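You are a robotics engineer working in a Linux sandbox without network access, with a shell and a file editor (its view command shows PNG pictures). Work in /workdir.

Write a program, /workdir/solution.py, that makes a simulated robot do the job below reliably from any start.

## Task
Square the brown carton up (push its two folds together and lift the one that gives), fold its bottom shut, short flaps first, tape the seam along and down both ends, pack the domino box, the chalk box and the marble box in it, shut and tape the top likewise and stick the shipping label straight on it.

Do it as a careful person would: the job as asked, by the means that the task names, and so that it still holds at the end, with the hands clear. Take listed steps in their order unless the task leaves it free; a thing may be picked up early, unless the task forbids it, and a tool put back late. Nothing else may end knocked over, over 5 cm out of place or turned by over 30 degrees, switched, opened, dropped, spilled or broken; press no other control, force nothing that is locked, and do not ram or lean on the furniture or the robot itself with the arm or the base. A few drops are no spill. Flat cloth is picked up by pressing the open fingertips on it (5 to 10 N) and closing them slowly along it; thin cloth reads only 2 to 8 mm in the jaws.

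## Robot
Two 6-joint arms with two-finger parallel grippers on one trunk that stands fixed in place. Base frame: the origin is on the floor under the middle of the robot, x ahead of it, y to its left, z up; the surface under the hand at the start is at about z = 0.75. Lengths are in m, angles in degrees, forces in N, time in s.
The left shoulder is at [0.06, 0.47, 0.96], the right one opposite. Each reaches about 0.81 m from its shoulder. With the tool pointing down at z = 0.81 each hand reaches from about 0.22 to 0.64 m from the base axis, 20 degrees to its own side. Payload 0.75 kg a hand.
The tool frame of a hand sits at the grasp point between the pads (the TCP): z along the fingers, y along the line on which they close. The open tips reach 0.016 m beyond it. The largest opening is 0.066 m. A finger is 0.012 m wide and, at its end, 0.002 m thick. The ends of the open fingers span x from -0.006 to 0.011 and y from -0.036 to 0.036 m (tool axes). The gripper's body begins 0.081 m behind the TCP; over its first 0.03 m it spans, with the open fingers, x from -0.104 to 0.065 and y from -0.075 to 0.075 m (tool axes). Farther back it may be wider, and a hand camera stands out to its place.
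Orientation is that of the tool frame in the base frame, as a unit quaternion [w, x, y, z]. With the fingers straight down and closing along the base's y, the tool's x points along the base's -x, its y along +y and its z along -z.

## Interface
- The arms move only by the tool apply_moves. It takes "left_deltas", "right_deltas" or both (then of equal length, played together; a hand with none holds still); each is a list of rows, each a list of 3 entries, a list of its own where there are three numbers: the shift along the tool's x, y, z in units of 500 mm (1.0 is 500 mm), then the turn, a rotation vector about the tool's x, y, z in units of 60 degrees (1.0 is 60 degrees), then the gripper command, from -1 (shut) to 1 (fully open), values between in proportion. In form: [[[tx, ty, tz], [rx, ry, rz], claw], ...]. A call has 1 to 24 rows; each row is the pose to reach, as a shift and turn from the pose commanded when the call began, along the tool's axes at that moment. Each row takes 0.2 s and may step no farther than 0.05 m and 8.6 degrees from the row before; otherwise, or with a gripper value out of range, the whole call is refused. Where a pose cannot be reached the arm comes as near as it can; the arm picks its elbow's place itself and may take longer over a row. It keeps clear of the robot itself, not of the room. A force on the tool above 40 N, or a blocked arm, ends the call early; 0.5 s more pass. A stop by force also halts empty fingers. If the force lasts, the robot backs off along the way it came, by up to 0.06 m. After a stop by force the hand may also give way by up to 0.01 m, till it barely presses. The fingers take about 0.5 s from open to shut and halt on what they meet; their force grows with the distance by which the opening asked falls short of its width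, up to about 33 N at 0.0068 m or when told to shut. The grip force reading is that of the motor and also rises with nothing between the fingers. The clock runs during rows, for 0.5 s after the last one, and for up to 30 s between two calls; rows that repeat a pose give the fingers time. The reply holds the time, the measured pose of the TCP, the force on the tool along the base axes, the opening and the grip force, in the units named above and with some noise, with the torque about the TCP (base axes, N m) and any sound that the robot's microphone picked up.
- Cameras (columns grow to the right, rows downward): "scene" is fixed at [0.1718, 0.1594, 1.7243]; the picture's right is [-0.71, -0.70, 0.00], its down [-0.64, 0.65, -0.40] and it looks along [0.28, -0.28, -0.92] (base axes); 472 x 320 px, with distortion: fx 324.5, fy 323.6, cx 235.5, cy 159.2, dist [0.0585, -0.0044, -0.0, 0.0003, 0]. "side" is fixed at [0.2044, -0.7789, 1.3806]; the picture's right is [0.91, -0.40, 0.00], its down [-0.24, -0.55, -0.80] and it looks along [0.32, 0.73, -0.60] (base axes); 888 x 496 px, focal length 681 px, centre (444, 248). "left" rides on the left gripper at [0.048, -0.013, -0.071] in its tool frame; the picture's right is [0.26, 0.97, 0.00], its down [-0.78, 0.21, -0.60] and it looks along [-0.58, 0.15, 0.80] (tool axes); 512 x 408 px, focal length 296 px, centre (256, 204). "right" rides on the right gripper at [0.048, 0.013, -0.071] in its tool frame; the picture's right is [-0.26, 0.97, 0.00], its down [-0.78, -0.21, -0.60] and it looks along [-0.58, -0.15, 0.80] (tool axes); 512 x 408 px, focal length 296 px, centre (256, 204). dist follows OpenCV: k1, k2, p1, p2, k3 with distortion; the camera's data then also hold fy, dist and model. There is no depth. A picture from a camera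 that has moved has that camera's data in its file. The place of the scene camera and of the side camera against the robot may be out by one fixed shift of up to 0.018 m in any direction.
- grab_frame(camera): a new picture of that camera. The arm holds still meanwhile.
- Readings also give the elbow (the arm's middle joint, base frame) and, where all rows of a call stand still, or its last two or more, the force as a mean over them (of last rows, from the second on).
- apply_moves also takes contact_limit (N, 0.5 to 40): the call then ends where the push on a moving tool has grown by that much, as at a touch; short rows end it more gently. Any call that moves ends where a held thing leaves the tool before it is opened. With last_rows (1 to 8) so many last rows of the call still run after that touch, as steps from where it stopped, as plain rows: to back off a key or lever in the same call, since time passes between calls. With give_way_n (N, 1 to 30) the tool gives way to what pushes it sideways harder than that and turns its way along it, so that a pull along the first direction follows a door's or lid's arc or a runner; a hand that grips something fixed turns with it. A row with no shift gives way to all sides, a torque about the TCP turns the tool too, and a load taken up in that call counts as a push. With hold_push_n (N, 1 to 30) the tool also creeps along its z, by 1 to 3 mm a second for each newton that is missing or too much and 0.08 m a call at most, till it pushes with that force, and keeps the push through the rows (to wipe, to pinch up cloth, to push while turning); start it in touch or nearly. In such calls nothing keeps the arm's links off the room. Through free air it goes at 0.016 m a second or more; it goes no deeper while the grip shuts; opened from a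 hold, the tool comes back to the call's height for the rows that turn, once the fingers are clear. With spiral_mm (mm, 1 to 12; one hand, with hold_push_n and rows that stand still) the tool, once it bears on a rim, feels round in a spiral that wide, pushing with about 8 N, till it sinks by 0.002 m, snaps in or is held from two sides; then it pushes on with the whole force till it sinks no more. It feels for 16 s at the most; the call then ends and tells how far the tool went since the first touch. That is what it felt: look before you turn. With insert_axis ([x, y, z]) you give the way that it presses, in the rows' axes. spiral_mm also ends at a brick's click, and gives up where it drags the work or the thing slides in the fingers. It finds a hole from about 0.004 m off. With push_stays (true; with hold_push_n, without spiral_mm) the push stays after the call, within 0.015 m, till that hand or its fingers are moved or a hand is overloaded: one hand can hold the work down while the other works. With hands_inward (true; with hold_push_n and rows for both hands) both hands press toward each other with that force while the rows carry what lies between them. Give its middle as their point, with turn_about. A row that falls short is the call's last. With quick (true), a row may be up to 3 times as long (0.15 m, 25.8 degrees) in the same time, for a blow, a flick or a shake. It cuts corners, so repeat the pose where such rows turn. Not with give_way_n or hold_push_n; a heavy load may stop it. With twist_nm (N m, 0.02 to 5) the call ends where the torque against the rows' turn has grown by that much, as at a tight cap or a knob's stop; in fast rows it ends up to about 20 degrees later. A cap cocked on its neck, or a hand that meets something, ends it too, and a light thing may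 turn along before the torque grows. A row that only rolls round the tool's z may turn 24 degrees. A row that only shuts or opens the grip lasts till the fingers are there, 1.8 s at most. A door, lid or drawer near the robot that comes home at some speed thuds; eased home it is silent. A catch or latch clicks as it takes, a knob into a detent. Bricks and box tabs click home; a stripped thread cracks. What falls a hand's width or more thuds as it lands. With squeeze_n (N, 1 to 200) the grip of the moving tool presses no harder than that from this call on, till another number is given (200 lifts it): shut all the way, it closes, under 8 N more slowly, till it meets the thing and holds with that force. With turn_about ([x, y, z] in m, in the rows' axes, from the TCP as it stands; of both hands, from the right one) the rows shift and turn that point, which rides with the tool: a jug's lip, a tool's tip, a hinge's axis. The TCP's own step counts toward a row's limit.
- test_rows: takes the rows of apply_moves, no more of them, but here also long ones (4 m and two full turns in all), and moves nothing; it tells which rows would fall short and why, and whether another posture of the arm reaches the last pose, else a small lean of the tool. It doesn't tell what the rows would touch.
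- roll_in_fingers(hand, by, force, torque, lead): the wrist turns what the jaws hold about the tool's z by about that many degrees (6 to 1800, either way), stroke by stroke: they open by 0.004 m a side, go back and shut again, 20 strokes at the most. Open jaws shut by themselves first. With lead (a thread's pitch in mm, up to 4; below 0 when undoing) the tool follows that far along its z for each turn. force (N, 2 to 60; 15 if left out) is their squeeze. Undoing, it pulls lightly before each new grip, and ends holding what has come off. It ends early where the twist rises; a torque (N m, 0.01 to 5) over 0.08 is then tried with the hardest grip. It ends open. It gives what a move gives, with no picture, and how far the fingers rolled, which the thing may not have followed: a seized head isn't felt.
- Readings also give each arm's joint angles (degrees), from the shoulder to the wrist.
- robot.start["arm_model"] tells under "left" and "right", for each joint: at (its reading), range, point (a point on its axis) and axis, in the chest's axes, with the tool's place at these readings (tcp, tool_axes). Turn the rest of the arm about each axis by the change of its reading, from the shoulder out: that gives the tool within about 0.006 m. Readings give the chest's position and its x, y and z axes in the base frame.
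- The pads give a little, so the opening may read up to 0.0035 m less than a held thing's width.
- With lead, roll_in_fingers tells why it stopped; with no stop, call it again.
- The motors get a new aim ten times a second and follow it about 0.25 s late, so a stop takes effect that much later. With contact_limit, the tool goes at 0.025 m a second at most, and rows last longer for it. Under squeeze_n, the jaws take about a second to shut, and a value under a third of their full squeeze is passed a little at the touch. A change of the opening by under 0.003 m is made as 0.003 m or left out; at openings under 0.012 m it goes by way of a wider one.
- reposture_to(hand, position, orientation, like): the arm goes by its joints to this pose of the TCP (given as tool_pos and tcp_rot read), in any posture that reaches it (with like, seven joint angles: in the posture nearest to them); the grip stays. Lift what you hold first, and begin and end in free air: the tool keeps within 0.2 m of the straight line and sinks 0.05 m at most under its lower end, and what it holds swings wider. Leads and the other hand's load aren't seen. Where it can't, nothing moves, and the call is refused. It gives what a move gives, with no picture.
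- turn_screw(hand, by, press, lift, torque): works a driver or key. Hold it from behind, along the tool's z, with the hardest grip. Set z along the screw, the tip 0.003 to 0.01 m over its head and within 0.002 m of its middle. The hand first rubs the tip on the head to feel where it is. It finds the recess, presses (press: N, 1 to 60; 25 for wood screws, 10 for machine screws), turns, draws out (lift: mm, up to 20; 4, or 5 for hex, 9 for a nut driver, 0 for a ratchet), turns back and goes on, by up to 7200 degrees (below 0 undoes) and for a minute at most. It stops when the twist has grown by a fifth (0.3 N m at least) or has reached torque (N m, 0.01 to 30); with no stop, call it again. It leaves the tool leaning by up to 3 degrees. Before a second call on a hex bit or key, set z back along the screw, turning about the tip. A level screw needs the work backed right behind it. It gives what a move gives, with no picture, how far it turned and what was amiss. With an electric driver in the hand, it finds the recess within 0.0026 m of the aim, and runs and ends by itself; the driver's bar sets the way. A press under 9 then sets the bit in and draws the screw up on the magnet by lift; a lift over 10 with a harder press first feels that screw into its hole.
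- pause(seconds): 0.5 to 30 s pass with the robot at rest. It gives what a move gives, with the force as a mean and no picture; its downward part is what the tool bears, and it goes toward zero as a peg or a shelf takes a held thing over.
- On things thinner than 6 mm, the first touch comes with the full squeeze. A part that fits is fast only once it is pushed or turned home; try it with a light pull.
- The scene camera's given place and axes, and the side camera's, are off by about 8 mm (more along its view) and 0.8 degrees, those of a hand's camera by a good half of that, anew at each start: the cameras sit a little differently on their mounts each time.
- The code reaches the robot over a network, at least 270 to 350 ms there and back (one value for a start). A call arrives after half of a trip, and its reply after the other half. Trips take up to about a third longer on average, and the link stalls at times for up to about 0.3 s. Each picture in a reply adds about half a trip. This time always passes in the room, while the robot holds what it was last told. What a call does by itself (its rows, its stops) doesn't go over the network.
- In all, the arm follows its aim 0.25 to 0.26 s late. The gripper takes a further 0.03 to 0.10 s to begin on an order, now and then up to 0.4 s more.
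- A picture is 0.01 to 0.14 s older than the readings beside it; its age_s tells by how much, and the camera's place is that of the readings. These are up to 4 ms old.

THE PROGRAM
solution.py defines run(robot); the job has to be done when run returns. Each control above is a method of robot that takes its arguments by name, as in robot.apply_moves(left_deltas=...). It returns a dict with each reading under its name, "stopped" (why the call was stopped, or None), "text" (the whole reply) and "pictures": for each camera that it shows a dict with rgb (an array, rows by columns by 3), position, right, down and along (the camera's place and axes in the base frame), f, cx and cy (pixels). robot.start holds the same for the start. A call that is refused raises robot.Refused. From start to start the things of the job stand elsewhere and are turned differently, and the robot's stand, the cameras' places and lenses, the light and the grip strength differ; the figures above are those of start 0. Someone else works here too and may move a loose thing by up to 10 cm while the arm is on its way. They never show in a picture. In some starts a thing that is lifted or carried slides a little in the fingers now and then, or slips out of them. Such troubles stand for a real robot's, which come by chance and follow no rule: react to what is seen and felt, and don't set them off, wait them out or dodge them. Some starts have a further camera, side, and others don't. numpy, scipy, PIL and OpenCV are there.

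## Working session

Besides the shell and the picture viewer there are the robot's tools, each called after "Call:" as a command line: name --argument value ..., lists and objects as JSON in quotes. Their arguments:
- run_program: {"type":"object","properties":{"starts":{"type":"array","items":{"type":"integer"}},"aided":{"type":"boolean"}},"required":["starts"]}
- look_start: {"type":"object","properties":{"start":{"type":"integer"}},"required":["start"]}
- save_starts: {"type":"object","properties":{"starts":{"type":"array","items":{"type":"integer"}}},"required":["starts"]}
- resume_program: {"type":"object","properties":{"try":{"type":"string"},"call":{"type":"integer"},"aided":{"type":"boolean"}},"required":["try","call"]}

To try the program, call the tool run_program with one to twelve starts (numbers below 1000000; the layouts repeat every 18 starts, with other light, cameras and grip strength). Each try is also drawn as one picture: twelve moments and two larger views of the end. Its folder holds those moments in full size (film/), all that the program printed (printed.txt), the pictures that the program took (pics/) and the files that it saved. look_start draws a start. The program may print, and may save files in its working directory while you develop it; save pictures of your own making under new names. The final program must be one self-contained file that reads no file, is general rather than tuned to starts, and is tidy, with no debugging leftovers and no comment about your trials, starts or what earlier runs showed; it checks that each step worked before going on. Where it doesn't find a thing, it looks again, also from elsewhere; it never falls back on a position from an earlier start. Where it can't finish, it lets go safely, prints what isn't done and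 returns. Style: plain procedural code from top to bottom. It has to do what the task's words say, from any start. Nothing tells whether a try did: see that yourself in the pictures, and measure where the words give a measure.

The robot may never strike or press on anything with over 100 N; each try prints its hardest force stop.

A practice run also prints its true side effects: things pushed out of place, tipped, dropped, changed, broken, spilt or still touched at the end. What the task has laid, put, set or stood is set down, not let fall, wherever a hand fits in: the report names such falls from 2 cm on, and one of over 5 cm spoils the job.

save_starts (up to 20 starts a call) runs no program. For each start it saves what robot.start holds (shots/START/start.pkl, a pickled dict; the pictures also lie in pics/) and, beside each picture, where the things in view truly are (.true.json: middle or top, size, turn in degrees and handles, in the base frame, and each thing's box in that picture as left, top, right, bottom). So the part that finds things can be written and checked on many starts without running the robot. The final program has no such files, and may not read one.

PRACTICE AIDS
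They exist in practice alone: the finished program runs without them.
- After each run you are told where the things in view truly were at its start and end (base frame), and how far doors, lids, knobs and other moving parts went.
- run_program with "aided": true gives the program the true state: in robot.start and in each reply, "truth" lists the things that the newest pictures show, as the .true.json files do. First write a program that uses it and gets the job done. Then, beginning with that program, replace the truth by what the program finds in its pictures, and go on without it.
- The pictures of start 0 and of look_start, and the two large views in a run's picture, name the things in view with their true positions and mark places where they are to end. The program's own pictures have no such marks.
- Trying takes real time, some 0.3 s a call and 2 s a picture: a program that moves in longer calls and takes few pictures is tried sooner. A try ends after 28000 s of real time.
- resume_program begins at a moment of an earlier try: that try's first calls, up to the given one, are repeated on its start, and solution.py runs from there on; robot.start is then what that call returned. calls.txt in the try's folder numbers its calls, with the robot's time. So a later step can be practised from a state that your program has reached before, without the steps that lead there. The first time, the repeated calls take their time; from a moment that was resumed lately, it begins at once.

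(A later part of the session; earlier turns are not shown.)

```bash
cd /workdir && cat src/a_base.py
```

```text
from itertools import product

import cv2
import numpy as np
from scipy.sparse.csgraph import dijkstra
from scipy.spatial.distance import cdist
from scipy.spatial.transform import Rotation

HANDS = ('left', 'right')
X, Y, Z = np.eye(3)
S = {}          # what is known: the robot, its last readings, its calibration, the things


class Failed(Exception):
    """A step of the job that could not be done."""


def check(condition, complaint):
    if not condition:
        raise Failed(complaint)


# ---------------------------------------------------------------- geometry

def sind(a):
    return np.sin(np.radians(a))


def cosd(a):
    return np.cos(np.radians(a))


def norm(v):
    return float(np.linalg.norm(v))


def unit(v):
    return np.asarray(v, float) / norm(v)


def ramp(x, a, b):
    """Goes from 0 at a to 1 at b."""
    return np.clip((x - a) / (b - a), 0, 1)


def wrap(a, period=360):
    return (a + period / 2) % period - period / 2


def heading(a):
    return np.array([cosd(a), sind(a), 0.0])


def yaw_of(v):
    return float(np.degrees(np.arctan2(v[1], v[0])))


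def turn(degrees):
    """Rotation matrix of a rotation vector in degrees."""
    return cv2.Rodrigues(np.radians(np.array(degrees, float)))[0]


def turn_of(R):
    return np.degrees(Rotation.from_matrix(R).as_rotvec())


def axes_zy(z, y):
    """Tool axes with the fingers along z, closing as near along y as can be."""
    z = unit(z)
    y = unit(y - z * np.dot(y, z))
    return np.column_stack([np.cross(y, z), y, z])


def axes_zx(z, x):
    z = unit(z)
    x = unit(x - z * np.dot(x, z))
    return np.column_stack([x, np.cross(z, x), z])


def placed(point, R, offset):
    """The tool pose that brings the tool's point `offset` to `point`."""
    return point - R @ np.asarray(offset, float), R


def shifted(target, by):
    """A pose with its grip, shifted and without any push."""
    return (target[0] + by, *target[1:3])


# ---------------------------------------------------------------- the arms

LIMITS = np.array([[-175, 175], [-104, 70], [2, 178], [-175, 175], [-105, 126], [-175, 175]], float)
STIFFNESS = np.array([3.7, 3.7, 3.7, 0.9, 1.7, 0.18])      # N m for a degree
UPPER, FORE, HAND, BEND = 0.30594, 0.3, 0.1997, 11.31
SIDE = {'left': -1, 'right': 1}
OTHER = {'left': 'right', 'right': 'left'}
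TIP = 0.016


def about_z(a):
    c, s = cosd(a), sind(a)
    return np.array([[c, -s, 0], [s, c, 0], [0, 0, 1.0]])


def about_y(a):
    c, s = cosd(a), sind(a)
    return np.array([[c, 0, s], [0, 1.0, 0], [-s, 0, c]])


def shoulder(hand):
    return np.array([0.06, -SIDE[hand] * 0.47, 0.96])


def links(hand, q):
    """Elbow, wrist, TCP and tool axes at the joint angles q."""
    s = SIDE[hand]
    A = about_z(s * q[0])
    B = A @ about_y(q[1] + q[2])
    R = B @ about_z(s * q[3]) @ about_y(q[4]) @ about_z(s * q[5])
    elbow = shoulder(hand) + A @ about_y(q[1] + BEND)[:, 2] * UPPER
    wrist = elbow + B[:, 2] * FORE
    return elbow, wrist, wrist + R[:, 2] * HAND, R


def forward(hand, q):
    return links(hand, q)[2:]


def inverse(hand, p, R, near=None, margin=0.0):
    """Joint angles for a tool pose, in the posture nearest to `near`; None if there are none."""
    s = SIDE[hand]
    d = p - R[:, 2] * HAND - shoulder(hand)
    reach = norm(d)
    if not 0.1 < reach < UPPER + FORE - 0.002 - margin * 0.002:
        return None
    azimuth = yaw_of(d)
    down = np.degrees(np.arccos(d[2] / reach))
    q2 = down - BEND - np.degrees(np.arccos((UPPER ** 2 + reach ** 2 - FORE ** 2) / (2 * UPPER * reach)))
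    pitch = down + np.degrees(np.arccos((FORE ** 2 + reach ** 2 - UPPER ** 2) / (2 * FORE * reach)))
    W = (about_z(azimuth) @ about_y(pitch)).T @ R
    found = []
    for f in (1, -1):
        q = np.array([s * azimuth, q2, pitch - q2, s * yaw_of(f * W[:, 2]),
                      f * np.degrees(np.arccos(np.clip(W[2, 2], -1, 1))), s * yaw_of([-f * W[2, 0], f * W[2, 1]])])
        if (q >= LIMITS[:, 0] + margin).all() and (q <= LIMITS[:, 1] - margin).all():
            found.append(q)
    near = np.array([30, 0, 90, 0, 90, 0]) if near is None else near
    return min(found, key=lambda q: np.abs(q - near).sum()) if found else None


def read_pose(hand):
    w, x, y, z = S['read'][hand + '_tcp_rot']
    return np.array(S['read'][hand + '_tool_pos']), Rotation.from_quat([x, y, z, w]).as_matrix()


def read_joints(hand):
    coarse = np.delete(S['read'][hand + '_joint angles'], 2)
    fine = inverse(hand, *read_pose(hand), near=coarse)
    return coarse if fine is None or np.abs(fine - coarse).max() > 0.5 else fine


def joints(hand):
    """The true joint angles: the readings plus their calibrated offsets."""
    return read_joints(hand) + S[hand]['offset']


def pose(hand):
    return forward(hand, joints(hand))


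def aim(hand):
    """What the hand was last told: position, axes, grip and push."""
    return (*forward(hand, S[hand]['aim']), S[hand]['grip'], S[hand]['push'])


def gap(hand):
    return S['read'][hand + '_finger_gap']


def claw(width):
    return float(np.clip(2 * width / 0.066 - 1, -1, 1))


def call(name, **arguments):
    reply = getattr(S['robot'], name)(**arguments)
    if 'time' in reply:
        S['read'] = reply
    return reply


def trailing(hand, q, way):
    """How far the soft joints stay behind their command when they move in the senses `way`."""
    elbow, wrist, tcp, _ = links(hand, q)
    out = heading(SIDE[hand] * q[0])
    load = 9.81 * np.dot(0.85 * elbow + 0.99 * wrist + 0.36 * tcp - 2.2 * shoulder(hand), out)
    friction = np.array([0.17, 0.1 + 0.16 * load, 0.32, 0.23, 0.29, 0.23]) * S[hand]['friction']
    return friction * way + np.array([0, -0.06 - 0.17 * load, -0.5, 0.05, 0.12, 0])


def yielding(hand, q, forces):
    """How far the soft joints give way where the hand exerts forces: a list of (force, its point in tool axes)."""
    elbow, wrist, tcp, R = links(hand, q)
    s = SIDE[hand]
    across, fore = about_z(s * q[0])[:, 1], unit(wrist - elbow)
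    axes = np.array([s * Z, across, across, s * fore, turn(fore * s * q[3]) @ across, s * R[:, 2]])
    origins = np.array([shoulder(hand), shoulder(hand), elbow, wrist, wrist, wrist])
    return sum((axes * np.cross(tcp + R @ point - origins, force)).sum(1) for force, point in forces) / STIFFNESS


def sync(hand):
    """Command the pose where the arm stands, so that the commanded pose is known exactly."""
    reading = S['read']
    S[hand].update(command=read_pose(hand), aim=joints(hand), way=np.zeros(6), push=np.zeros(3))
    try:
        call('reposture_to', hand=hand, position=list(reading[hand + '_tool_pos']),
             orientation=list(reading[hand + '_tcp_rot']), like=list(reading[hand + '_joint angles']))
    except S['robot'].Refused:
        pass


def rows_of(hand, commands):
    p0, R0 = S[hand]['command']
    return [[(R0.T @ (p - p0) / 0.5).tolist(), (turn_of(R0.T @ R) / 60).tolist(), float(g)] for p, R, g in commands]


def empty(hand):
    """Note that a hand holds nothing and pushes with its fingertips."""
    S[hand].update(point=np.array([0, 0, TIP]), weight=(np.zeros(3), np.zeros(3)), load=None)


def play(tracks, **options):
    """Run lists of (true joint angles, grip, push) for one or both arms. False if the robot stopped early."""
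    commands = {hand: [] for hand in tracks}
    last = {hand: S[hand]['command'] for hand in tracks}
    for hand in tracks:
        S[hand]['aim'] = joints(hand)
    for k in range(max(len(track) for track in tracks.values())):
        goal, parts = {}, 1
        for hand, track in tracks.items():
            q, grip, push = track[min(k, len(track) - 1)]
            arm = S[hand]
            arm['way'] = np.clip(arm['way'] + (q - arm['aim']) / 0.25, -1, 1)
            arm.update(aim=q, grip=grip, push=push)
            given = yielding(hand, q, [(push, arm['point']), arm['weight']])
            p, R = forward(hand, q - arm['offset'] + trailing(hand, q, arm['way']) + given)
            goal[hand] = p, turn_of(last[hand][1].T @ R)
            parts = max(parts, int(norm(p - last[hand][0]) / 0.049) + 1, int(norm(goal[hand][1]) / 8.4) + 1)
        for hand, (p, spin) in goal.items():
            p0, R0 = last[hand]
            commands[hand] += [(p0 + (p - p0) * i / parts, R0 @ turn(spin * i / parts), S[hand]['grip'])
                               for i in range(1, parts + 1)]
            last[hand] = commands[hand][-1][:2]
    for k in range(0, len(commands[hand]), 24):
        reply = call('apply_moves', **{h + '_deltas': rows_of(h, c[k:k + 24]) for h, c in commands.items()}, **options)
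        for hand in tracks:
            S[hand]['command'] = commands[hand][k:k + 24][-1][:2]
        if reply['stopped'] or 'out of reach' in reply['text']:
            for hand in tracks:
                sync(hand)
            return False
    return True


def track_of(hand, poses):
    """Joint angles, grip and push along a list of (position, axes[, grip[, push]])."""
    q, grip, track = S[hand]['aim'], S[hand]['grip'], []
    for target in poses:
        q, before = inverse(hand, target[0], target[1], near=q), q
        if q is None or (track and np.abs(q - before).max() > 60):
            raise Failed(f'the {hand} hand cannot reach {np.round(target[0], 3)}')
        grip = target[2] if len(target) > 2 else grip
        track.append((q, grip, target[3] if len(target) > 3 else np.zeros(3)))
    return track


def follow(hold=0, left=None, right=None, **options):
    """Move along lists of poses, one for each row."""
    lists = {hand: poses for hand, poses in zip(HANDS, (left, right)) if poses}
    return play({hand: track_of(hand, poses + poses[-1:] * hold) for hand, poses in lists.items()}, **options)


def between(a, b, count):
    """Poses from a to b. The grip is b's from the first; a push grows or fades on the way."""
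    spin = turn_of(a[1].T @ b[1])
    pushes = [end[3] if len(end) > 3 else np.zeros(3) for end in (a, b)]
    return [(a[0] + (b[0] - a[0]) * f, a[1] @ turn(spin * f), *b[2:3],
             *([pushes[0] + (pushes[1] - pushes[0]) * f] if len(b) > 2 else [])) for f in np.arange(1, count + 1) / count]


def rows_needed(a, b, step):
    return int(max(norm(b[0] - a[0]) / step, norm(turn_of(a[1].T @ b[1])) / min(7, step * 250))) + 1


def move(left=None, right=None, step=0.035, **options):
    """Move one or both tools in a straight line to (position, axes[, grip])."""
    goals = {hand: goal for hand, goal in zip(HANDS, (left, right)) if goal is not None}
    count = max(rows_needed(aim(hand), goal, step) for hand, goal in goals.items())
    return follow(**{hand: between(aim(hand), goal, count) for hand, goal in goals.items()}, **options)


def shift(hand, by, push=None, **options):
    p, R, grip, _ = aim(hand)
    return move(**{hand: (p + by, R, grip, np.zeros(3) if push is None else push)}, **options)


def sweep(poses_at, a, b, step, **options):
    """Move along the poses that a function gives by hand, for values from a to b."""
    poses = [poses_at(value) for value in np.linspace(a, b, int(abs(b - a) / step + 0.99) + 1)[1:]]
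    return follow(**{hand: [both[hand] for both in poses] for hand in poses[0]}, **options)


def move_exactly(step=0.004, **goals):
    """Move to poses in free air and make up for what the arms fall short. Gives that extra way by hand."""
    extra = {hand: np.zeros(3) for hand in goals}
    for _ in range(3):
        move(**{hand: shifted(goal, extra[hand]) for hand, goal in goals.items()}, step=step, hold=1)
        misses = {hand: goal[0] - pose(hand)[0] for hand, goal in goals.items()}
        if max(map(norm, misses.values())) < 0.0012:
            break
        extra = {hand: np.clip(extra[hand] + 0.7 * misses[hand], -0.006, 0.006) for hand in goals}
    return extra


def set_grip(hand, grip, hold=2, **options):
    return play({hand: [(S[hand]['aim'], grip, S[hand]['push'])] * (1 + hold)}, **options)


def joint_track(hand, way, grip, step):
    """Rows that lead by the joints through a list of joint angles."""
    track, grip = [], S[hand]['grip'] if grip is None else grip
    for a, b in zip([S[hand]['aim'], *way], way):
        poses = [forward(hand, q) for q in np.linspace(a, b, 11)]
        count = 10 * max(max(norm(m[0] - n[0]) / step, norm(turn_of(m[1].T @ n[1])) / (190 * step))
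                         for m, n in zip(poses, poses[1:]))
        count = int(max(count, np.abs(b - a).max() / 12)) + 1
        track += [(q, grip, np.zeros(3)) for q in np.linspace(a, b, count + 1)[1:]]
    return track


def swing_joints(hand, way, grip=None, step=0.04):
    return play({hand: joint_track(hand, way, grip, step)})
```

```bash
cd /workdir && cat src/b_calib.py src/c_room.py
```

```text
# ---------------------------------------------------------------- cameras and their calibration

SURVEY = {
    'left': [[67, 0, 110, -21, 75, 52], [67, -5, 112, -21, 53, 111], [38, 30, 58, 7, 93, 89],
             [0, 19, 117, 78, 80, 24], [33, 6, 128, 97, 45, 23], [-9, 8, 131, 79, 69, -12],
             [38, 29, 65, 18, 89, -50], [18, 15, 82, 14, 88, -94], [72, 0, 109, -34, 90, -26]],
    'right': [[39, 21, 68, 5, 102, 79], [56, 8, 102, -24, 70, 96], [53, -16, 121, 26, 43, 61],
              [72, 6, 117, -42, 93, 9], [71, 8, 119, -56, 70, -5], [24, 19, 83, 14, 80, -82],
              [37, 34, 45, 3, 115, -58], [-2, 26, 107, 72, 85, -4], [-19, -6, 133, 56, 65, 3]]}


def begin(robot):
    S.update(robot=robot, read=robot.start, table=0.75, things={})
    for hand in HANDS:
        p, R = read_pose(hand)
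        shot = robot.start['pictures'][hand]
        Rc = Rotation.from_matrix(np.column_stack([shot['right'], shot['down'], shot['along']])).as_matrix()
        S[hand] = dict(offset=np.zeros(6), friction=np.ones(6), grip=1.0,
                       mount=(R.T @ (shot['position'] - p), R.T @ Rc))
    for hand in HANDS:
        empty(hand)
        sync(hand)


def camera_pose(hand, q, mount):
    p, R = forward(hand, q)
    return p + R @ mount[0], R @ mount[1]


def picture(hand):
    """A picture from a hand, with its camera's calibrated place."""
    shot = call('grab_frame', camera=hand)['pictures'][hand]
    return situated(dict(rgb=np.asarray(shot['rgb'], np.uint8), f=shot['f'], c=np.array([shot['cx'], shot['cy']]) - 0.5,
                         hand=hand, q=read_joints(hand), other=read_joints(OTHER[hand]), gap=gap(hand)))


def situated(shot):
    """Add to a picture where its camera was and which parts of the robot stand in its view."""
    hand, other = shot['hand'], OTHER[shot['hand']]
    q = shot['q'] + S[hand]['offset']
    shot['p'], shot['R'] = camera_pose(hand, q, S[hand]['mount'])
    shot['tool'] = p, R = forward(hand, q)
    finger = np.vstack([FINGER, FINGER_ROOT]) + [0, shot['gap'] / 2, 0]
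    elbow, wrist, p2, R2 = links(other, shot['other'] + S[other]['offset'])
    ball = 0.05 * np.vstack([np.eye(3), -np.eye(3)])
    points = p2 + gripper_points(0.05) @ R2.T
    shot['masks'] = [p + finger @ R.T, p + finger * [1, -1, 1] @ R.T, points[:2 * len(FINGER)], points[2 * len(FINGER):],
                     np.vstack([wrist + ball, elbow + ball])]
    shot['masks'] += [at + S[h]['load'] @ axes.T for h, at, axes in ((hand, p, R), (other, p2, R2)) if S[h]['load'] is not None]
    return shot


def project(shot, points):
    local = (np.asarray(points, float) - shot['p']) @ shot['R']
    return shot['c'] + shot['f'] * local[..., :2] / np.maximum(local[..., 2:], 1e-3)


def rays(shot, pixels):
    flat = (np.asarray(pixels, float) - shot['c']) / shot['f']
    return np.concatenate([flat, np.ones(flat.shape[:-1] + (1,))], -1) @ shot['R'].T


def on_level(shot, pixels, z):
    d = rays(shot, pixels)
    return shot['p'] + d * ((z - shot['p'][2]) / np.minimum(d[..., 2], -1e-3))[..., None]


def feature_tracks(shots):
    """Spots of texture seen in three or more pictures: picture index, spot index, pixel, first guess of the spots."""
    sift = cv2.SIFT_create(2500, contrastThreshold=0.01)
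    found = []
    for shot in shots:
        keys, words = sift.detectAndCompute(cv2.cvtColor(shot['rgb'], cv2.COLOR_RGB2GRAY), None)
        pixels = np.array([key.pt for key in keys]) - 0.25
        spots = on_level(shot, pixels, 0.76)
        keep = (spots[:, 0] > 0.15) & (spots[:, 0] < 1.0) & (np.abs(spots[:, 1]) < 0.7)
        found.append((pixels[keep], words[keep], spots[keep]))
    group = {}
    for i, (pa, wa, sa) in enumerate(found):
        for j, (pb, wb, sb) in enumerate(found[:i]):
            pairs = np.array([(m[0].queryIdx, m[0].trainIdx) for m in cv2.BFMatcher().knnMatch(wa, wb, k=2)
                              if len(m) == 2 and m[0].distance < 0.78 * m[1].distance], int).reshape(-1, 2)
            a, b = pairs.T
            pairs = pairs[(np.linalg.norm(sa[a] - sb[b], axis=1) < 0.13) & (np.linalg.norm(pa[a] - pb[b], axis=1) > 4)]
            if len(pairs) < 12:
                continue
            _, good = cv2.findEssentialMat((pa[pairs[:, 0]] - shots[i]['c']) / shots[i]['f'],
                                           (pb[pairs[:, 1]] - shots[j]['c']) / shots[j]['f'],
                                           np.eye(3), cv2.RANSAC, 0.999, 1 / shots[i]['f'])
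            if good is not None and (good > 0).sum() >= 12:
                for a, b in pairs[good.ravel() > 0]:
                    joined = group.get((i, a), {(i, a)}) | group.get((j, b), {(j, b)})
                    group.update({member: joined for member in joined})
    tracks = sorted({tuple(sorted(t)) for t in group.values() if len(t) >= 3 and len({i for i, _ in t}) == len(t)})
    if len(tracks) < 60:
        raise Failed('too little texture on the table to calibrate the arms')
    return (np.array([i for t in tracks for i, _ in t]), np.array([n for n, t in enumerate(tracks) for _ in t]),
            np.array([found[i][0][k] for t in tracks for i, k in t]),
            np.array([np.median([found[i][2][k] for i, k in t], axis=0) for t in tracks]))


def corrected(hand, x):
    """Joint offsets and camera mount of one hand out of the vector of both hands' corrections."""
    x = x[:12] if hand == 'left' else x[12:]
    return x[:6], (S[hand]['mount'][0] + x[6:9] / 1000, S[hand]['mount'][1] @ turn(x[9:]))


def adjust(shots, tracks):
    """Bundle adjustment of the joint offsets, the camera mounts and the spots."""
    view, spot, pixels, first = tracks
    spread = np.array([2, 1, 1, 4, 2, 4, 5, 5, 5, 0.5, 0.5, 0.5] * 2)
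    centre, focal = np.array([s['c'] for s in shots])[view], np.array([s['f'] for s in shots])[view, None]

    def misses(x, spots):
        fixes = {hand: corrected(hand, x) for hand in HANDS}
        places = [camera_pose(s['hand'], s['q'] + fixes[s['hand']][0], fixes[s['hand']][1]) for s in shots]
        local = np.einsum('nij,ni->nj', np.array([R for _, R in places])[view],
                          spots[spot] - np.array([p for p, _ in places])[view])
        return centre + focal * local[:, :2] / local[:, 2:] - pixels

    x, spots = np.zeros(24), first.copy()
    for k in range(24):
        r = misses(x, spots)
        weight = 2 / np.sqrt(1 + (r ** 2).sum(1) / max(0.7, 30 * 0.75 ** k) ** 2)[:, None, None]
        Jx = np.stack([(misses(x + d, spots) - r) / 1e-4 for d in np.eye(24) * 1e-4], -1) * weight
        Js = np.stack([(misses(x, spots + d) - r) / 1e-6 for d in np.eye(3) * 1e-6], -1) * weight
        hold = 1 / (0.03 if k < 6 else 0.2) ** 2
        D, B, g = np.tile(np.eye(3) * hold, (len(spots), 1, 1)), np.zeros((len(spots), 3, 24)), (spots - first) * hold
        np.add.at(D, spot, np.einsum('nki,nkj->nij', Js, Js))
        np.add.at(B, spot, np.einsum('nki,nkj->nij', Js, Jx))
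        np.add.at(g, spot, np.einsum('nki,nk->ni', Js, r * weight[..., 0]))
        D = np.linalg.inv(D)
        A = np.einsum('nki,nkj->ij', Jx, Jx) + np.diag(spread ** -2) - np.einsum('nki,nkj->ij', B, D @ B)
        step = -np.linalg.solve(A, np.einsum('nki,nk->i', Jx, r * weight[..., 0]) + x / spread ** 2
                                - np.einsum('nki,nk->i', D @ B, g))
        x = x + step
        spots = spots - np.einsum('nij,nj->ni', D, g + B @ step)
    if np.median(np.linalg.norm(misses(x, spots), axis=1)) > 1.2:
        raise Failed('the pictures do not agree, so the arms are not calibrated')
    return x


def calibrate():
    """Look at the table from many sides and work out the true joint angles and camera places."""
    shots, lags = [], {hand: [] for hand in HANDS}
    for k in range(len(SURVEY['left'])):
        play({hand: joint_track(hand, [np.array(SURVEY[hand][k], float)], 1.0, 0.04) for hand in HANDS})
        call('pause', seconds=0.5)
        for hand in HANDS:
            arm = S[hand]
            lags[hand].append((trailing(hand, arm['aim'], arm['way']) - trailing(hand, arm['aim'], 0 * arm['way']),
                               arm['aim'] - joints(hand)))
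            shots.append(picture(hand))
    x = adjust(shots, feature_tracks(shots))
    for hand in HANDS:
        arm = S[hand]
        given, short = np.moveaxis(np.array(lags[hand]), 1, 0)
        arm['friction'] = 1 + (given * short).sum(0) / ((given ** 2).sum(0) + 0.4)
        arm['offset'], arm['mount'] = corrected(hand, x)
        arm['aim'] = arm['aim'] + arm['offset']
    return [situated(shot) for shot in shots]


# ---------------------------------------------------------------- room to move

def block(centre, size, R=np.eye(3)):
    return np.array(centre, float), R, np.array(size, float) / 2


def outline(low, high, spacing=0.022):
    """Points along the edges of a box."""
    lines = [np.linspace(a, b, int(abs(b - a) / spacing) + 2) for a, b in zip(low, high)]
    grid = np.stack(np.meshgrid(*lines, indexing='ij'), -1).reshape(-1, 3)
    return grid[((grid == np.array(low)) | (grid == np.array(high))).sum(1) >= 2]


TRUNK = [block([-0.07, 0, 0.80], [0.5, 1.4, 0.06]), block([0, 0, 1.3], [0.07, 0.07, 1.0])]
HOUSING = np.vstack([outline([-0.017, -0.075, -0.097], [0.017, 0.075, -0.078]),
                     outline([0.02, -0.03, -0.092], [0.068, 0.03, -0.068]),
                     outline([-0.104, -0.026, -0.14], [-0.035, 0.026, -0.09]),
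                     outline([-0.035, -0.028, -0.24], [0.028, 0.028, -0.1], 0.035)])
FINGER = np.array([[x, y, z] for z, xs, ys in ((0.016, (-0.003, 0.008), (0.002,)), (-0.003, (-0.01, 0.013), (0, 0.01)),
                                               (-0.022, (-0.018, 0.019), (0, 0.018)), (-0.04, (-0.025, 0.025), (0.005, 0.025)),
                                               (-0.06, (-0.025, 0.025), (0.005, 0.03))) for x in xs for y in ys])
FINGER_ROOT = np.array([[-0.03, 0.0, -0.085], [-0.03, 0.05, -0.085], [0.02, 0.04, -0.05]])
PARKED = {'left': np.array([25.0, -25, 125, 0, 75, 20]), 'right': np.array([25.0, -25, 125, 0, 75, 20])}


def gripper_points(width):
    finger = FINGER + [0, width / 2, 0]
    return np.vstack([finger, finger * [1, -1, 1], HOUSING])


def body(hand, q, grip=None):
    """Points on a hand, its forearm and what it holds, with a radius for each."""
    elbow, wrist, p, R = links(hand, q)
    points = gripper_points(gap(hand) if grip is None else (grip + 1) * 0.033)
    points = p + (points if S[hand]['load'] is None else np.vstack([points, S[hand]['load']])) @ R.T
    return np.vstack([points, np.linspace(wrist, elbow, 9)]), np.r_[np.zeros(len(points)), np.full(9, 0.045)]


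def room(*without):
    """The blocks of everything known to stand around."""
    boxes = TRUNK + [block([0.7, 0, S['table'] - 0.05], [1.2, 2, 0.1])] * ('table' not in without)
    return boxes + [box for name in S['things'] if name not in without for box in shape_at(name)[1]]


def clearance(solid, boxes):
    """The smallest distance of a body from the blocks; below zero where it is in one."""
    centres, axes, halves = map(np.array, zip(*boxes))
    d = np.abs((solid[0] - centres[:, None]) @ axes) - halves[:, None]
    return float((np.linalg.norm(np.maximum(d, 0), axis=-1) + np.minimum(d.max(-1), 0) - solid[1]).min())


def apart(a, b):
    return float((cdist(a[0], b[0]) - a[1][:, None] - b[1]).min())


def joint_way(hand, poses, first):
    """Joint angles along the poses, beginning in the posture nearest to `first`; None where there is no such way."""
    way, q = [], first
    for target in poses:
        q = inverse(hand, target[0], target[1], near=q, margin=4)
        if q is None or (way and np.abs(q - way[-1]).max() > 110):
            return None
        way.append(q)
    return np.array(way)


def ease(way):
    """Degrees that a way keeps from the joints' ends and from a straight wrist or elbow."""
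    return float(min((way - LIMITS[:, 0]).min(), (LIMITS[:, 1] - way).min(), np.abs(way[:, 4]).min() - 12,
                     way[:, 2].min() - 25))


def postures(hand, poses):
    """The ways along the poses with the wrist bent either way."""
    ways = {bend: joint_way(hand, poses, np.array([0, 0, 0, 0, 900 * bend, 0])) for bend in (1, -1)}
    return [way for bend, way in ways.items() if way is not None and (bend * way[:, 4] > 12).all()]


def effort(a, b):
    """About the seconds that it takes from one set of joint angles to another."""
    return np.linalg.norm((a - b) * [1.4, 1.4, 1.2, 0.7, 0.9, 0.7], axis=-1) / 40


def rate(hand, poses, boxes, wanted=0.02):
    """The best posture for a list of poses: what speaks against it (infinite if it cannot be done), and its joint angles."""
    best = np.inf, None
    for way in postures(hand, poses):
        free = min(clearance(body(hand, q, target[2] if len(target) > 2 else None), boxes) for q, target in zip(way, poses))
        cost = (4 * ramp(ease(way), 16, -8) ** 2 + 6 * max(0, 1 - free / wanted) ** 2 + 0.04 * effort(way[0], S[hand]['aim'])
                + 0.2 * (way[0, 4] * S[hand]['aim'][4] < 0))
        if free > 0 and cost < best[0]:
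            best = cost, way
    return best


def choose(hand, options, poses_of, boxes, wanted=0.02):
    """Out of (cost, option) pairs the option whose poses suit the arm best, with its joint angles."""
    best = np.inf, None, None
    for price, option in sorted(options, key=lambda pair: pair[0]):
        if price < best[0]:
            cost, way = rate(hand, poses_of(option), boxes, wanted)
            best = min(best, (price + cost, option, way), key=lambda entry: entry[0])
    if best[2] is None:
        raise Failed(f'the {hand} arm has no room or no reach')
    return best[1:]


def route(hand, goal, grip, without):
    """Joint angles to pass on a free way to the goal; None if there is none. The wrist flips only by itself."""
    start, boxes, other = S[hand]['aim'], room(*without), body(OTHER[hand], joints(OTHER[hand]))

    def free(q):
        solid = body(hand, q, grip)
        return min(clearance(solid, boxes), apart(solid, other) - 0.01)

    def passable(a, b):
        return all(free(q) > min(0.03, *(room_there + 0.05 * effort(q, end) for end, room_there in ends)) - 0.004
                   for q in np.linspace(a, b, int(effort(a, b) * 14) + 2))

    ends, nodes, flips = [(q, free(q)) for q in (start, goal)], [start, goal], []
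    if start[4] * goal[4] > 0 and passable(start, goal):
        return [goal]
    for q in (start, goal):
        p, R = forward(hand, q)
        nodes += [inverse(hand, p + by * far, R, q, 6) for by in (Z, -R[:, 2], Z - R[:, 2]) for far in (0.05, 0.11)]
    nodes = nodes[:2] + [q for q in nodes[2:] if q is not None and abs(q[4]) > 16]
    random = np.random.default_rng(0)
    for k in range(500):
        q = start + (goal - start) * random.uniform() + random.normal([0, -15, 5, 0, 0, 0], 12 + k / 15)
        q = np.clip(q, LIMITS[:, 0] + 12, LIMITS[:, 1] - 12)
        q[4] = 18 if start[4] * goal[4] < 0 and k % 2 else q[4]
        if len(nodes) < 120 and abs(q[4]) >= 18 and q[2] > 35 and free(q) > 0.04:
            flips += [len(nodes)] if q[4] == 18 else []
            nodes += [q, q * [1, 1, 1, 1, -1, 1]] if q[4] == 18 else [q]
    nodes = np.array(nodes)
    cost = np.where(nodes[:, None, 4] * nodes[:, 4] > 0, effort(nodes[:, None], nodes) + 0.3, 0)
    for k in flips:
        cost[k, k + 1] = cost[k + 1, k] = 1
    passed = set()
    for _ in range(600):
        before, path = dijkstra(cost, indices=0, return_predecessors=True)[1], [1]
        if before[1] < 0:
            return None
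        while path[0]:
            path.insert(0, before[path[0]])
        for a, b in zip(path, path[1:]):
            if (a, b) not in passed and not passable(nodes[a], nodes[b]):
                cost[a, b] = cost[b, a] = 0
                break
            passed.add((a, b))
        else:
            return list(nodes[path[1:]])


def travel(hand, goal, grip=None, without=(), step=0.04):
    """Take an arm to the joint angles `goal`, clear of everything known."""
    for _ in range(3):
        way = route(hand, goal, grip, without)
        if way is None:
            raise Failed(f'the {hand} arm finds no free way')
        if swing_joints(hand, way, grip, step) and np.abs(joints(hand) - goal).max() < 12:
            return
        sync(hand)
    raise Failed(f'the {hand} arm is held up on its way')


def park(hand):
    travel(hand, PARKED[hand])


def make_room(hand, way):
    """Park the other arm if it stands near the way of this one."""
    other = body(OTHER[hand], joints(OTHER[hand]))
    if min(apart(body(hand, q), other) for q in way) < 0.05:
        park(OTHER[hand])
```

```bash
cd /workdir && cat src/d_vision.py src/e_things.py
```

```text
# ---------------------------------------------------------------- fitting shapes to pictures

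def line_edges(*corners, piece=0.02):
    """A chain of straight lines cut into short pieces: an array of (start, end)."""
    chains = [np.linspace(a, b, int(norm(np.subtract(b, a)) / piece + 0.7) + 1) for a, b in zip(corners, corners[1:])]
    return np.concatenate([np.stack([chain[:-1], chain[1:]], 1) for chain in chains])


def ring_edges(centre, radius, count):
    points = centre + radius * np.array([heading(a) for a in np.linspace(0, 360, count + 1)])
    return np.stack([points[:-1], points[1:]], 1)


def block_edges(box):
    centre, R, half = box
    pieces = []
    for k in range(3):
        line = np.linspace(-half[k], half[k], int(half[k] * 100 + 0.63) + 1)[:, None] * R[:, k]
        for i, j in ((1, 1), (1, -1), (-1, 1), (-1, -1)):
            points = centre + line + i * half[k - 1] * R[:, k - 1] + j * half[k - 2] * R[:, k - 2]
            pieces.append(np.stack([points[:-1], points[1:]], 1))
    return np.concatenate(pieces)


def shape_of(blocks):
    """A shape is an array of edge pieces with a list of the blocks that fill it."""
    return np.concatenate([block_edges(box) for box in blocks]), list(blocks)


def moved(shape, p, R):
    return p + shape[0] @ R.T, [(p + R @ centre, R @ axes, half) for centre, axes, half in shape[1]]


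def hidden(eye, points, blocks):
    """Which points are hidden from the eye by the blocks."""
    out = np.zeros(len(points), bool)
    for centre, R, half in blocks:
        start, way = (eye - centre) @ R, (points - eye) @ R + 1e-9
        a, b = (0.0004 - half - start) / way, (half - 0.0004 - start) / way
        near, far = np.minimum(a, b).max(1), np.maximum(a, b).min(1)
        out |= (near < far) & (near < 1) & (far > 0)
    return out


def free_view(shot):
    """The pixels of a picture that show neither the hand's own fingers, nor the other arm, nor a load."""
    if 'free' not in shot:
        free = np.zeros(shot['rgb'].shape[:2], np.uint8)
        free[3:-3, 3:-3] = 1
        for points in shot['masks']:
            points = points[(points - shot['p']) @ shot['R'][:, 2] > 0.008]
            if len(points) > 2:
                hull = cv2.convexHull(np.clip(project(shot, points), -3000, 3000).astype(np.int32))
                cv2.fillConvexPoly(free, hull, 0)
                cv2.polylines(free, [hull], True, 0, 16)
        shot['free'] = free
    return shot['free']


def slopes(shot, blur):
    """The colour steps across the picture's columns and rows, as relative changes."""
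    level = np.log(shot['rgb'].astype(np.float32) + 25)
    level = cv2.GaussianBlur(level + 1.5 * (level - level.mean(2, keepdims=True)), (0, 0), blur)
    return [cv2.Sobel(level, cv2.CV_32F, *way, ksize=1) * 1.25 * (blur + 0.5) for way in ((1, 0), (0, 1))]


def sample(image, pixels):
    flat = pixels.reshape(-1, 2).astype(np.float32)
    padded = np.resize(flat, (len(flat) // 1000 + 1, 1000, 2))
    values = cv2.remap(image, padded, None, cv2.INTER_LINEAR).reshape(padded.size // 2, -1)
    return values[:len(flat)].reshape(pixels.shape[:-1] + values.shape[1:])


def edge_strength(shot, steps, ends, samples=4, most=1.0):
    """How clearly each piece with these ends (..., 2, 2) lies on an edge of the picture, and how much it counts."""
    along = ends[..., 1, :] - ends[..., 0, :]
    length = np.linalg.norm(along, axis=-1) + 1e-6
    pixels = ends[..., :1, :] + (np.arange(samples)[:, None] + 0.5) / samples * along[..., None, :]
    right, down = (sample(image, pixels).mean(-2) for image in steps)
    step = np.linalg.norm(right * along[..., 1:] - down * along[..., :1], axis=-1) / length
    seen = sample(free_view(shot), pixels).min((-1, -2)) * np.minimum(length / 10, 1)
    return (np.log1p(np.minimum(step, most) / 0.03) - 0.7) * seen, seen


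def in_sight(shot, shape, others=()):
    middle = shape[0].mean(1)
    return ~hidden(shot['p'], middle, [*shape[1], *others]) & ((middle - shot['p']) @ shot['R'][:, 2] > 0.03)


def best_shots(shots, shape, count):
    """The pictures that show most of a shape."""
    def shown(shot):
        ends = project(shot, shape[0][in_sight(shot, shape)])
        return (sample(free_view(shot), ends).min((1, 2)) * np.linalg.norm(ends[:, 1] - ends[:, 0], axis=1) ** 0.5).sum()
    return sorted(shots, key=shown, reverse=True)[:count] if len(shots) > count else shots


def distinct(found, keep, angle):
    """The best few places out of (score, x, y, yaw) that differ from each other."""
    best = []
    for _, x, y, yaw in sorted(found, reverse=True):
        if len(best) < keep and all(np.hypot(x - b[0], y - b[1]) > 0.025 or abs(wrap(yaw - b[2])) > angle for b in best):
            best.append((x, y, yaw))
    return best


def edge_places(shots, model, guess, yaws, reach, keep, bare=0.0):
    """The likeliest places of a model within `reach` of a guess and with so much bare table round, going by its edges."""
    line = np.arange(-reach, reach + 0.001, 0.008)
    grid = np.stack(np.meshgrid(line, line, [0], indexing='ij'), -1).reshape(-1, 3)
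    grid = grid[bare_round(guess[:3] + grid) >= bare] if bare else grid
    steps, found = [slopes(shot, 3.5) for shot in shots], []
    for yaw in yaws:
        shape, score = model(np.r_[guess[:3], yaw, guess[4:]]), np.zeros(len(grid))
        for shot, step in zip(shots, steps):
            seen = in_sight(shot, shape)
            pieces = shape[0][seen][::1 + seen.sum() // 90]
            if len(pieces):
                ends = project(shot, grid[:, None, None] + pieces).astype(np.float32)
                score += edge_strength(shot, step, ends, 1, 0.25)[0].sum(1) * seen.sum() / len(pieces)
        found += [(score[k], *(guess[:2] + grid[k, :2]), yaw) for k in np.argsort(-score)[:12]]
    return [np.r_[x, y, guess[2], yaw, guess[4:]] for x, y, yaw in distinct(found, keep, 14)]


def coloured(shot, hue):
    """How well each pixel agrees with a hue in degrees, or with white for None."""
    tone, depth, light = np.moveaxis(cv2.cvtColor(shot['rgb'].astype(np.float32) / 255, cv2.COLOR_RGB2HSV), 2, 0)
    if hue is None:
        return ramp(depth, 0.22, 0.12) * ramp(light, 0.55, 0.7)
    width = 20 if abs(wrap(hue - 20)) < 30 else 32
    return ramp(np.abs(wrap(tone - hue)), width, width / 2) * ramp(depth, 0.12, 0.22) * ramp(light, 0.1, 0.2)


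CELL = 0.004
CELLS = np.stack(np.meshgrid(np.arange(0.1, 0.9, CELL), np.arange(-0.85, 0.65, CELL), indexing='ij'), -1)


def bare_round(points):
    """How far the table is bare, or covered by the carton alone, round each point."""
    cells = np.clip(np.round((points[..., :2] - CELLS[0, 0]) / CELL).astype(int), 0, np.array(CELLS.shape[:2]) - 1)
    return S['bare'][cells[..., 0], cells[..., 1]]


def colour_map(shots, hue, z):
    """How well each cell of the level z agrees with a hue, mostly by the pictures that show it steeply and near."""
    points = np.dstack([CELLS, np.full(CELLS.shape[:2], z)])
    total, count = np.zeros(CELLS.shape[:2]), np.full(CELLS.shape[:2], 0.15)
    for shot in shots:
        pixels = project(shot, points)
        sight = points - shot['p']
        seen = sample(free_view(shot), pixels)[..., 0] * (sight @ shot['R'][:, 2] > 0.03)
        seen = seen * sight[..., 2] ** 2 / (sight ** 2).sum(-1) ** 2
        total, count = total + seen * sample(coloured(shot, hue), pixels)[..., 0], count + seen
    return total / count


def colour_places(shots, hue, z, patches, yaws, keep):
    """The likeliest (x, y, yaw) of a thing whose top at the level z has patches (x, y, length, width) of a hue."""
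    picture_of, found = colour_map(shots, hue, z), []
    line = np.arange(-55, 56) * CELL
    around = np.stack(np.meshgrid(line, line, indexing='ij'), -1)
    for yaw in yaws:
        local = around @ about_z(yaw)[:2, :2]
        outside = np.array([(np.abs(local - patch[:2]) - np.divide(patch[2:], 2)).max(-1) for patch in patches])
        inner, rim = outside.min(0) < 0, (outside.min(0) > 0.014) & (outside[0] < 0.034)
        score = cv2.filter2D(picture_of, -1, inner / inner.sum() - 2.5 * rim / rim.sum(), borderType=cv2.BORDER_CONSTANT)
        peaks = (score > 0.12) & (score == cv2.dilate(score, np.ones((9, 9), np.uint8)))
        found += [(value, *cell, yaw) for value, cell in zip(score[peaks], CELLS[peaks])]
    return distinct(found, keep, 180)


def refine(shots, model, guess, steps, others=(), blurs=(3, 1.6, 1.2, 0.9)):
    """Adjust the parameters of a model that have a step, till its edges lie on the pictures' edges.

    Gives the parameters, the edges' mean strength and their total strength."""
    x, steps = np.array(guess, float), np.diag(steps)[np.nonzero(steps)]
    random, size = np.random.default_rng(0), len(steps)
    for blur in blurs:
        shape, offsets, tables, weights, rates = model(x), np.arange(-15, 16) * blur * 0.4, [], [], []
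        changed = np.array([model(x + step)[0].mean(1) for step in steps])
        for shot in shots:
            seen = in_sight(shot, shape, others)
            ends = project(shot, shape[0][seen])
            normal = (ends[:, 1] - ends[:, 0])[:, ::-1] * [1, -1]
            normal /= np.linalg.norm(normal, axis=1)[:, None] + 1e-9
            table, weight = edge_strength(shot, slopes(shot, blur), ends[:, None] + offsets[:, None, None] * normal[:, None, None])
            rate_of = ((project(shot, changed[:, seen]) - project(shot, shape[0][seen].mean(1))) * normal).sum(-1)
            used = weight[:, 15] > 0
            tables, weights, rates = tables + [table[used]], weights + [weight[used, 15]], rates + [rate_of[:, used]]
        table, rates, kept = np.vstack(tables), np.hstack(rates) / (blur * 0.4), np.zeros((1, size))
        for spread in (blur + 1.5) * 0.82 ** np.arange(20):
            moves = (random.uniform(size=(160, size)) < 3 / size) * random.normal(0, spread, (160, size))
            trials = np.vstack([kept, kept[random.integers(len(kept), size=160)] + moves])
            at = np.clip(15 + trials @ rates, 0, 29.999)
            row, low = np.arange(len(table)), at.astype(int)
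            total = (table[row, low] * (1 + low - at) + table[row, low + 1] * (at - low)).sum(1)
            order = np.argsort(0.02 * (trials ** 2).sum(1) - total)
            kept = trials[order[:2 + int(4 * spread)]]
        x = x + kept[0] @ steps
    return x, float(total[order[0]] / max(np.hstack(weights).sum(), 12)), float(total[order[0]])


# ---------------------------------------------------------------- the things of the job

BOARD = 0.006       # the thickness of the boards that things lie on
WOOD = 32           # the hue of the table and of card
ITEMS = {'domino box': (0.14, 0.05, 0.034), 'chalk box': (0.09, 0.054, 0.028), 'marble box': (0.055, 0.055, 0.045)}
LABEL = np.array([0.057, 0.038, 0.075])         # half its length, half its width, its height on the feeder
ROLL, ROLLER, HANDLE = np.array([[0, 0, 0.029], [0.104, -0.06, 0.029], [-0.127, -0.0255, 0.029]])      # on the lying gun


def rectangle(x0, x1, y0, y1, z):
    return line_edges((x0, y0, z), (x1, y0, z), (x1, y1, z), (x0, y1, z), (x0, y0, z))


SHAPES = {name: shape_of([block(Z * size[2] / 2, size)]) for name, size in ITEMS.items()}
SHAPES['label'] = (np.concatenate([rectangle(-LABEL[0], LABEL[0], -LABEL[1], LABEL[1], LABEL[2]),
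                                   rectangle(-0.024, 0.082, -0.057, 0.057, 0.073)[::2]]
                                  + [line_edges((x, y * 0.039, 0.074), (x, y * 0.049, 0.074))
                                     for x in (-0.0325, -0.025) for y in (1, -1)]),
                   [block([0.03, 0, 0.0365], [0.106, 0.116, 0.073]), block([-0.028, 0, 0.072], [0.058, 0.076, 0.002])])
SHAPES['gun'] = (np.concatenate([block_edges(block(HANDLE, [0.13, 0.0215, 0.027])), ring_edges(ROLL + Z * 0.023, 0.0545, 24),
                                 ring_edges(ROLL + Z * 0.023, 0.038, 20), ring_edges(ROLLER + Z * 0.023, 0.013, 8)]),
                 [block(HANDLE, [0.13, 0.0215, 0.027]), block(ROLLER - Z * 0.004, [0.026, 0.026, 0.05])]
                 + [block(ROLL - Z * 0.004, [0.1, 0.042, 0.05], about_z(a)) for a in (0, 45, 90, 135)])
SHAPES['stand'] = shape_of([block(about_y(30) @ [0.002, 0, 0.1535], [0.004, 0.425, 0.307], about_y(30))])
TOPS = {        # hue, height, patches of that hue, the turn after which these look alike, and after which the thing does
    'domino box': (124, 0.034, [(0, 0, 0.14, 0.05)], 180, 180),
    'chalk box': (214, 0.028, [(0, 0, 0.09, 0.054)], 180, 180),
    'marble box': (272, 0.045, [(0, 0, 0.055, 0.055)], 90, 90),
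    'label': (None, LABEL[2], [(0, 0, 0.114, 0.076)], 180, 360),
    'gun': (0, 0.047, [(0, 0, 0.068, 0.068), (*HANDLE[:2], 0.13, 0.024)], 360, 360)}

# A thing's place is (x, y, z, yaw). The carton's goes on: pitch, roll, the angle between its walls, and the
# angles of its flaps (near, far, left, right; upper end first), counted inward from straight.
YAW, PITCH, TILT, SHEAR, NEAR, FAR, LEFT, RIGHT = range(3, 11)
LONG, WIDE, HIGH, FLAP, CARD = 0.11, 0.075, 0.0505, 0.075, 0.0035        # the first three are halves


def carton_axes(x):
    return about_z(x[YAW]) @ about_y(x[PITCH]) @ turn(X * x[TILT])


def carton_blocks(x):
    """Four walls and eight flaps about the carton's middle, with x along the long walls and z along the folds."""
    side = heading(180 - x[SHEAR])
    out = np.cross(side, Z)
    walls, flaps = [], []
    for end in (1, -1):
        for middle, normal, half, high in ((-X * LONG, -out, WIDE, HIGH - CARD), (X * LONG, out, WIDE, HIGH - CARD),
                                           (side * WIDE, Y, LONG, HIGH), (-side * WIDE, -Y, LONG, HIGH)):
            middle, along, angle = middle + normal * CARD / 2, np.cross(Z, normal), x[NEAR + len(flaps)]
            way = end * Z * cosd(angle) - normal * sind(angle)
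            flaps.append(block(middle + end * Z * high + way * FLAP / 2, [CARD, 2 * half - 0.003, FLAP],
                               np.column_stack([np.cross(along, way), along, way])))
            walls.append(block(middle, [CARD, 2 * half, 2 * high], np.column_stack([normal, along, Z])))
    return walls[:4] + flaps


def model_of(name):
    """The function that gives a thing's shape from its place."""
    if name == 'carton':
        return lambda x: moved(shape_of(carton_blocks(x)), x[:3], carton_axes(x))
    return lambda x: moved(SHAPES[name], x[:3], about_z(x[YAW]))


def shape_at(name):
    return model_of(name)(S['things'][name])


def others_than(name):
    return [box for other in S['things'] if other != name for box in shape_at(other)[1]]


def best_fit(name, shots, guesses, steps):
    """The fit with most edge strength from several guesses: place, mean strength, total strength."""
    model, others = model_of(name), others_than(name)
    fits = [refine(best_shots(shots, model(guess), 6), model, guess, steps, others, (3, 1.6)) for guess in guesses]
    if not fits:
        return None, 0, 0
    x = max(fits, key=lambda fit: fit[1] * fit[2])[0]
    return refine(best_shots(shots, model(x), 6), model, x, steps, others, (1.6, 1.2, 0.9))


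def locate(name, shots):
    """Find a box, the label or the gun in pictures. True, with its place noted, if it is there."""
    hue, top, patches, alike, same = TOPS[name]
    z = S['things'][name][2] if name in S['things'] else S['table'] + BOARD
    model, guesses = model_of(name), []
    for x, y, yaw in colour_places(shots, hue, z + top, patches, range(0, alike, 10), 3):
        for guess in np.array([[x, y, z, yaw + more] for more in range(0, same, alike)]):
            guesses += edge_places(best_shots(shots, model(guess), 4), model, guess, guess[YAW] + np.arange(-24, 25, 4), 0.008, 2)
    x, strength, total = best_fit(name, shots, guesses, [0.001, 0.001, 0.0005, 0.8])
    if strength > 1.9 and total > 30:
        S['things'][name] = x
        return True
    return False
```

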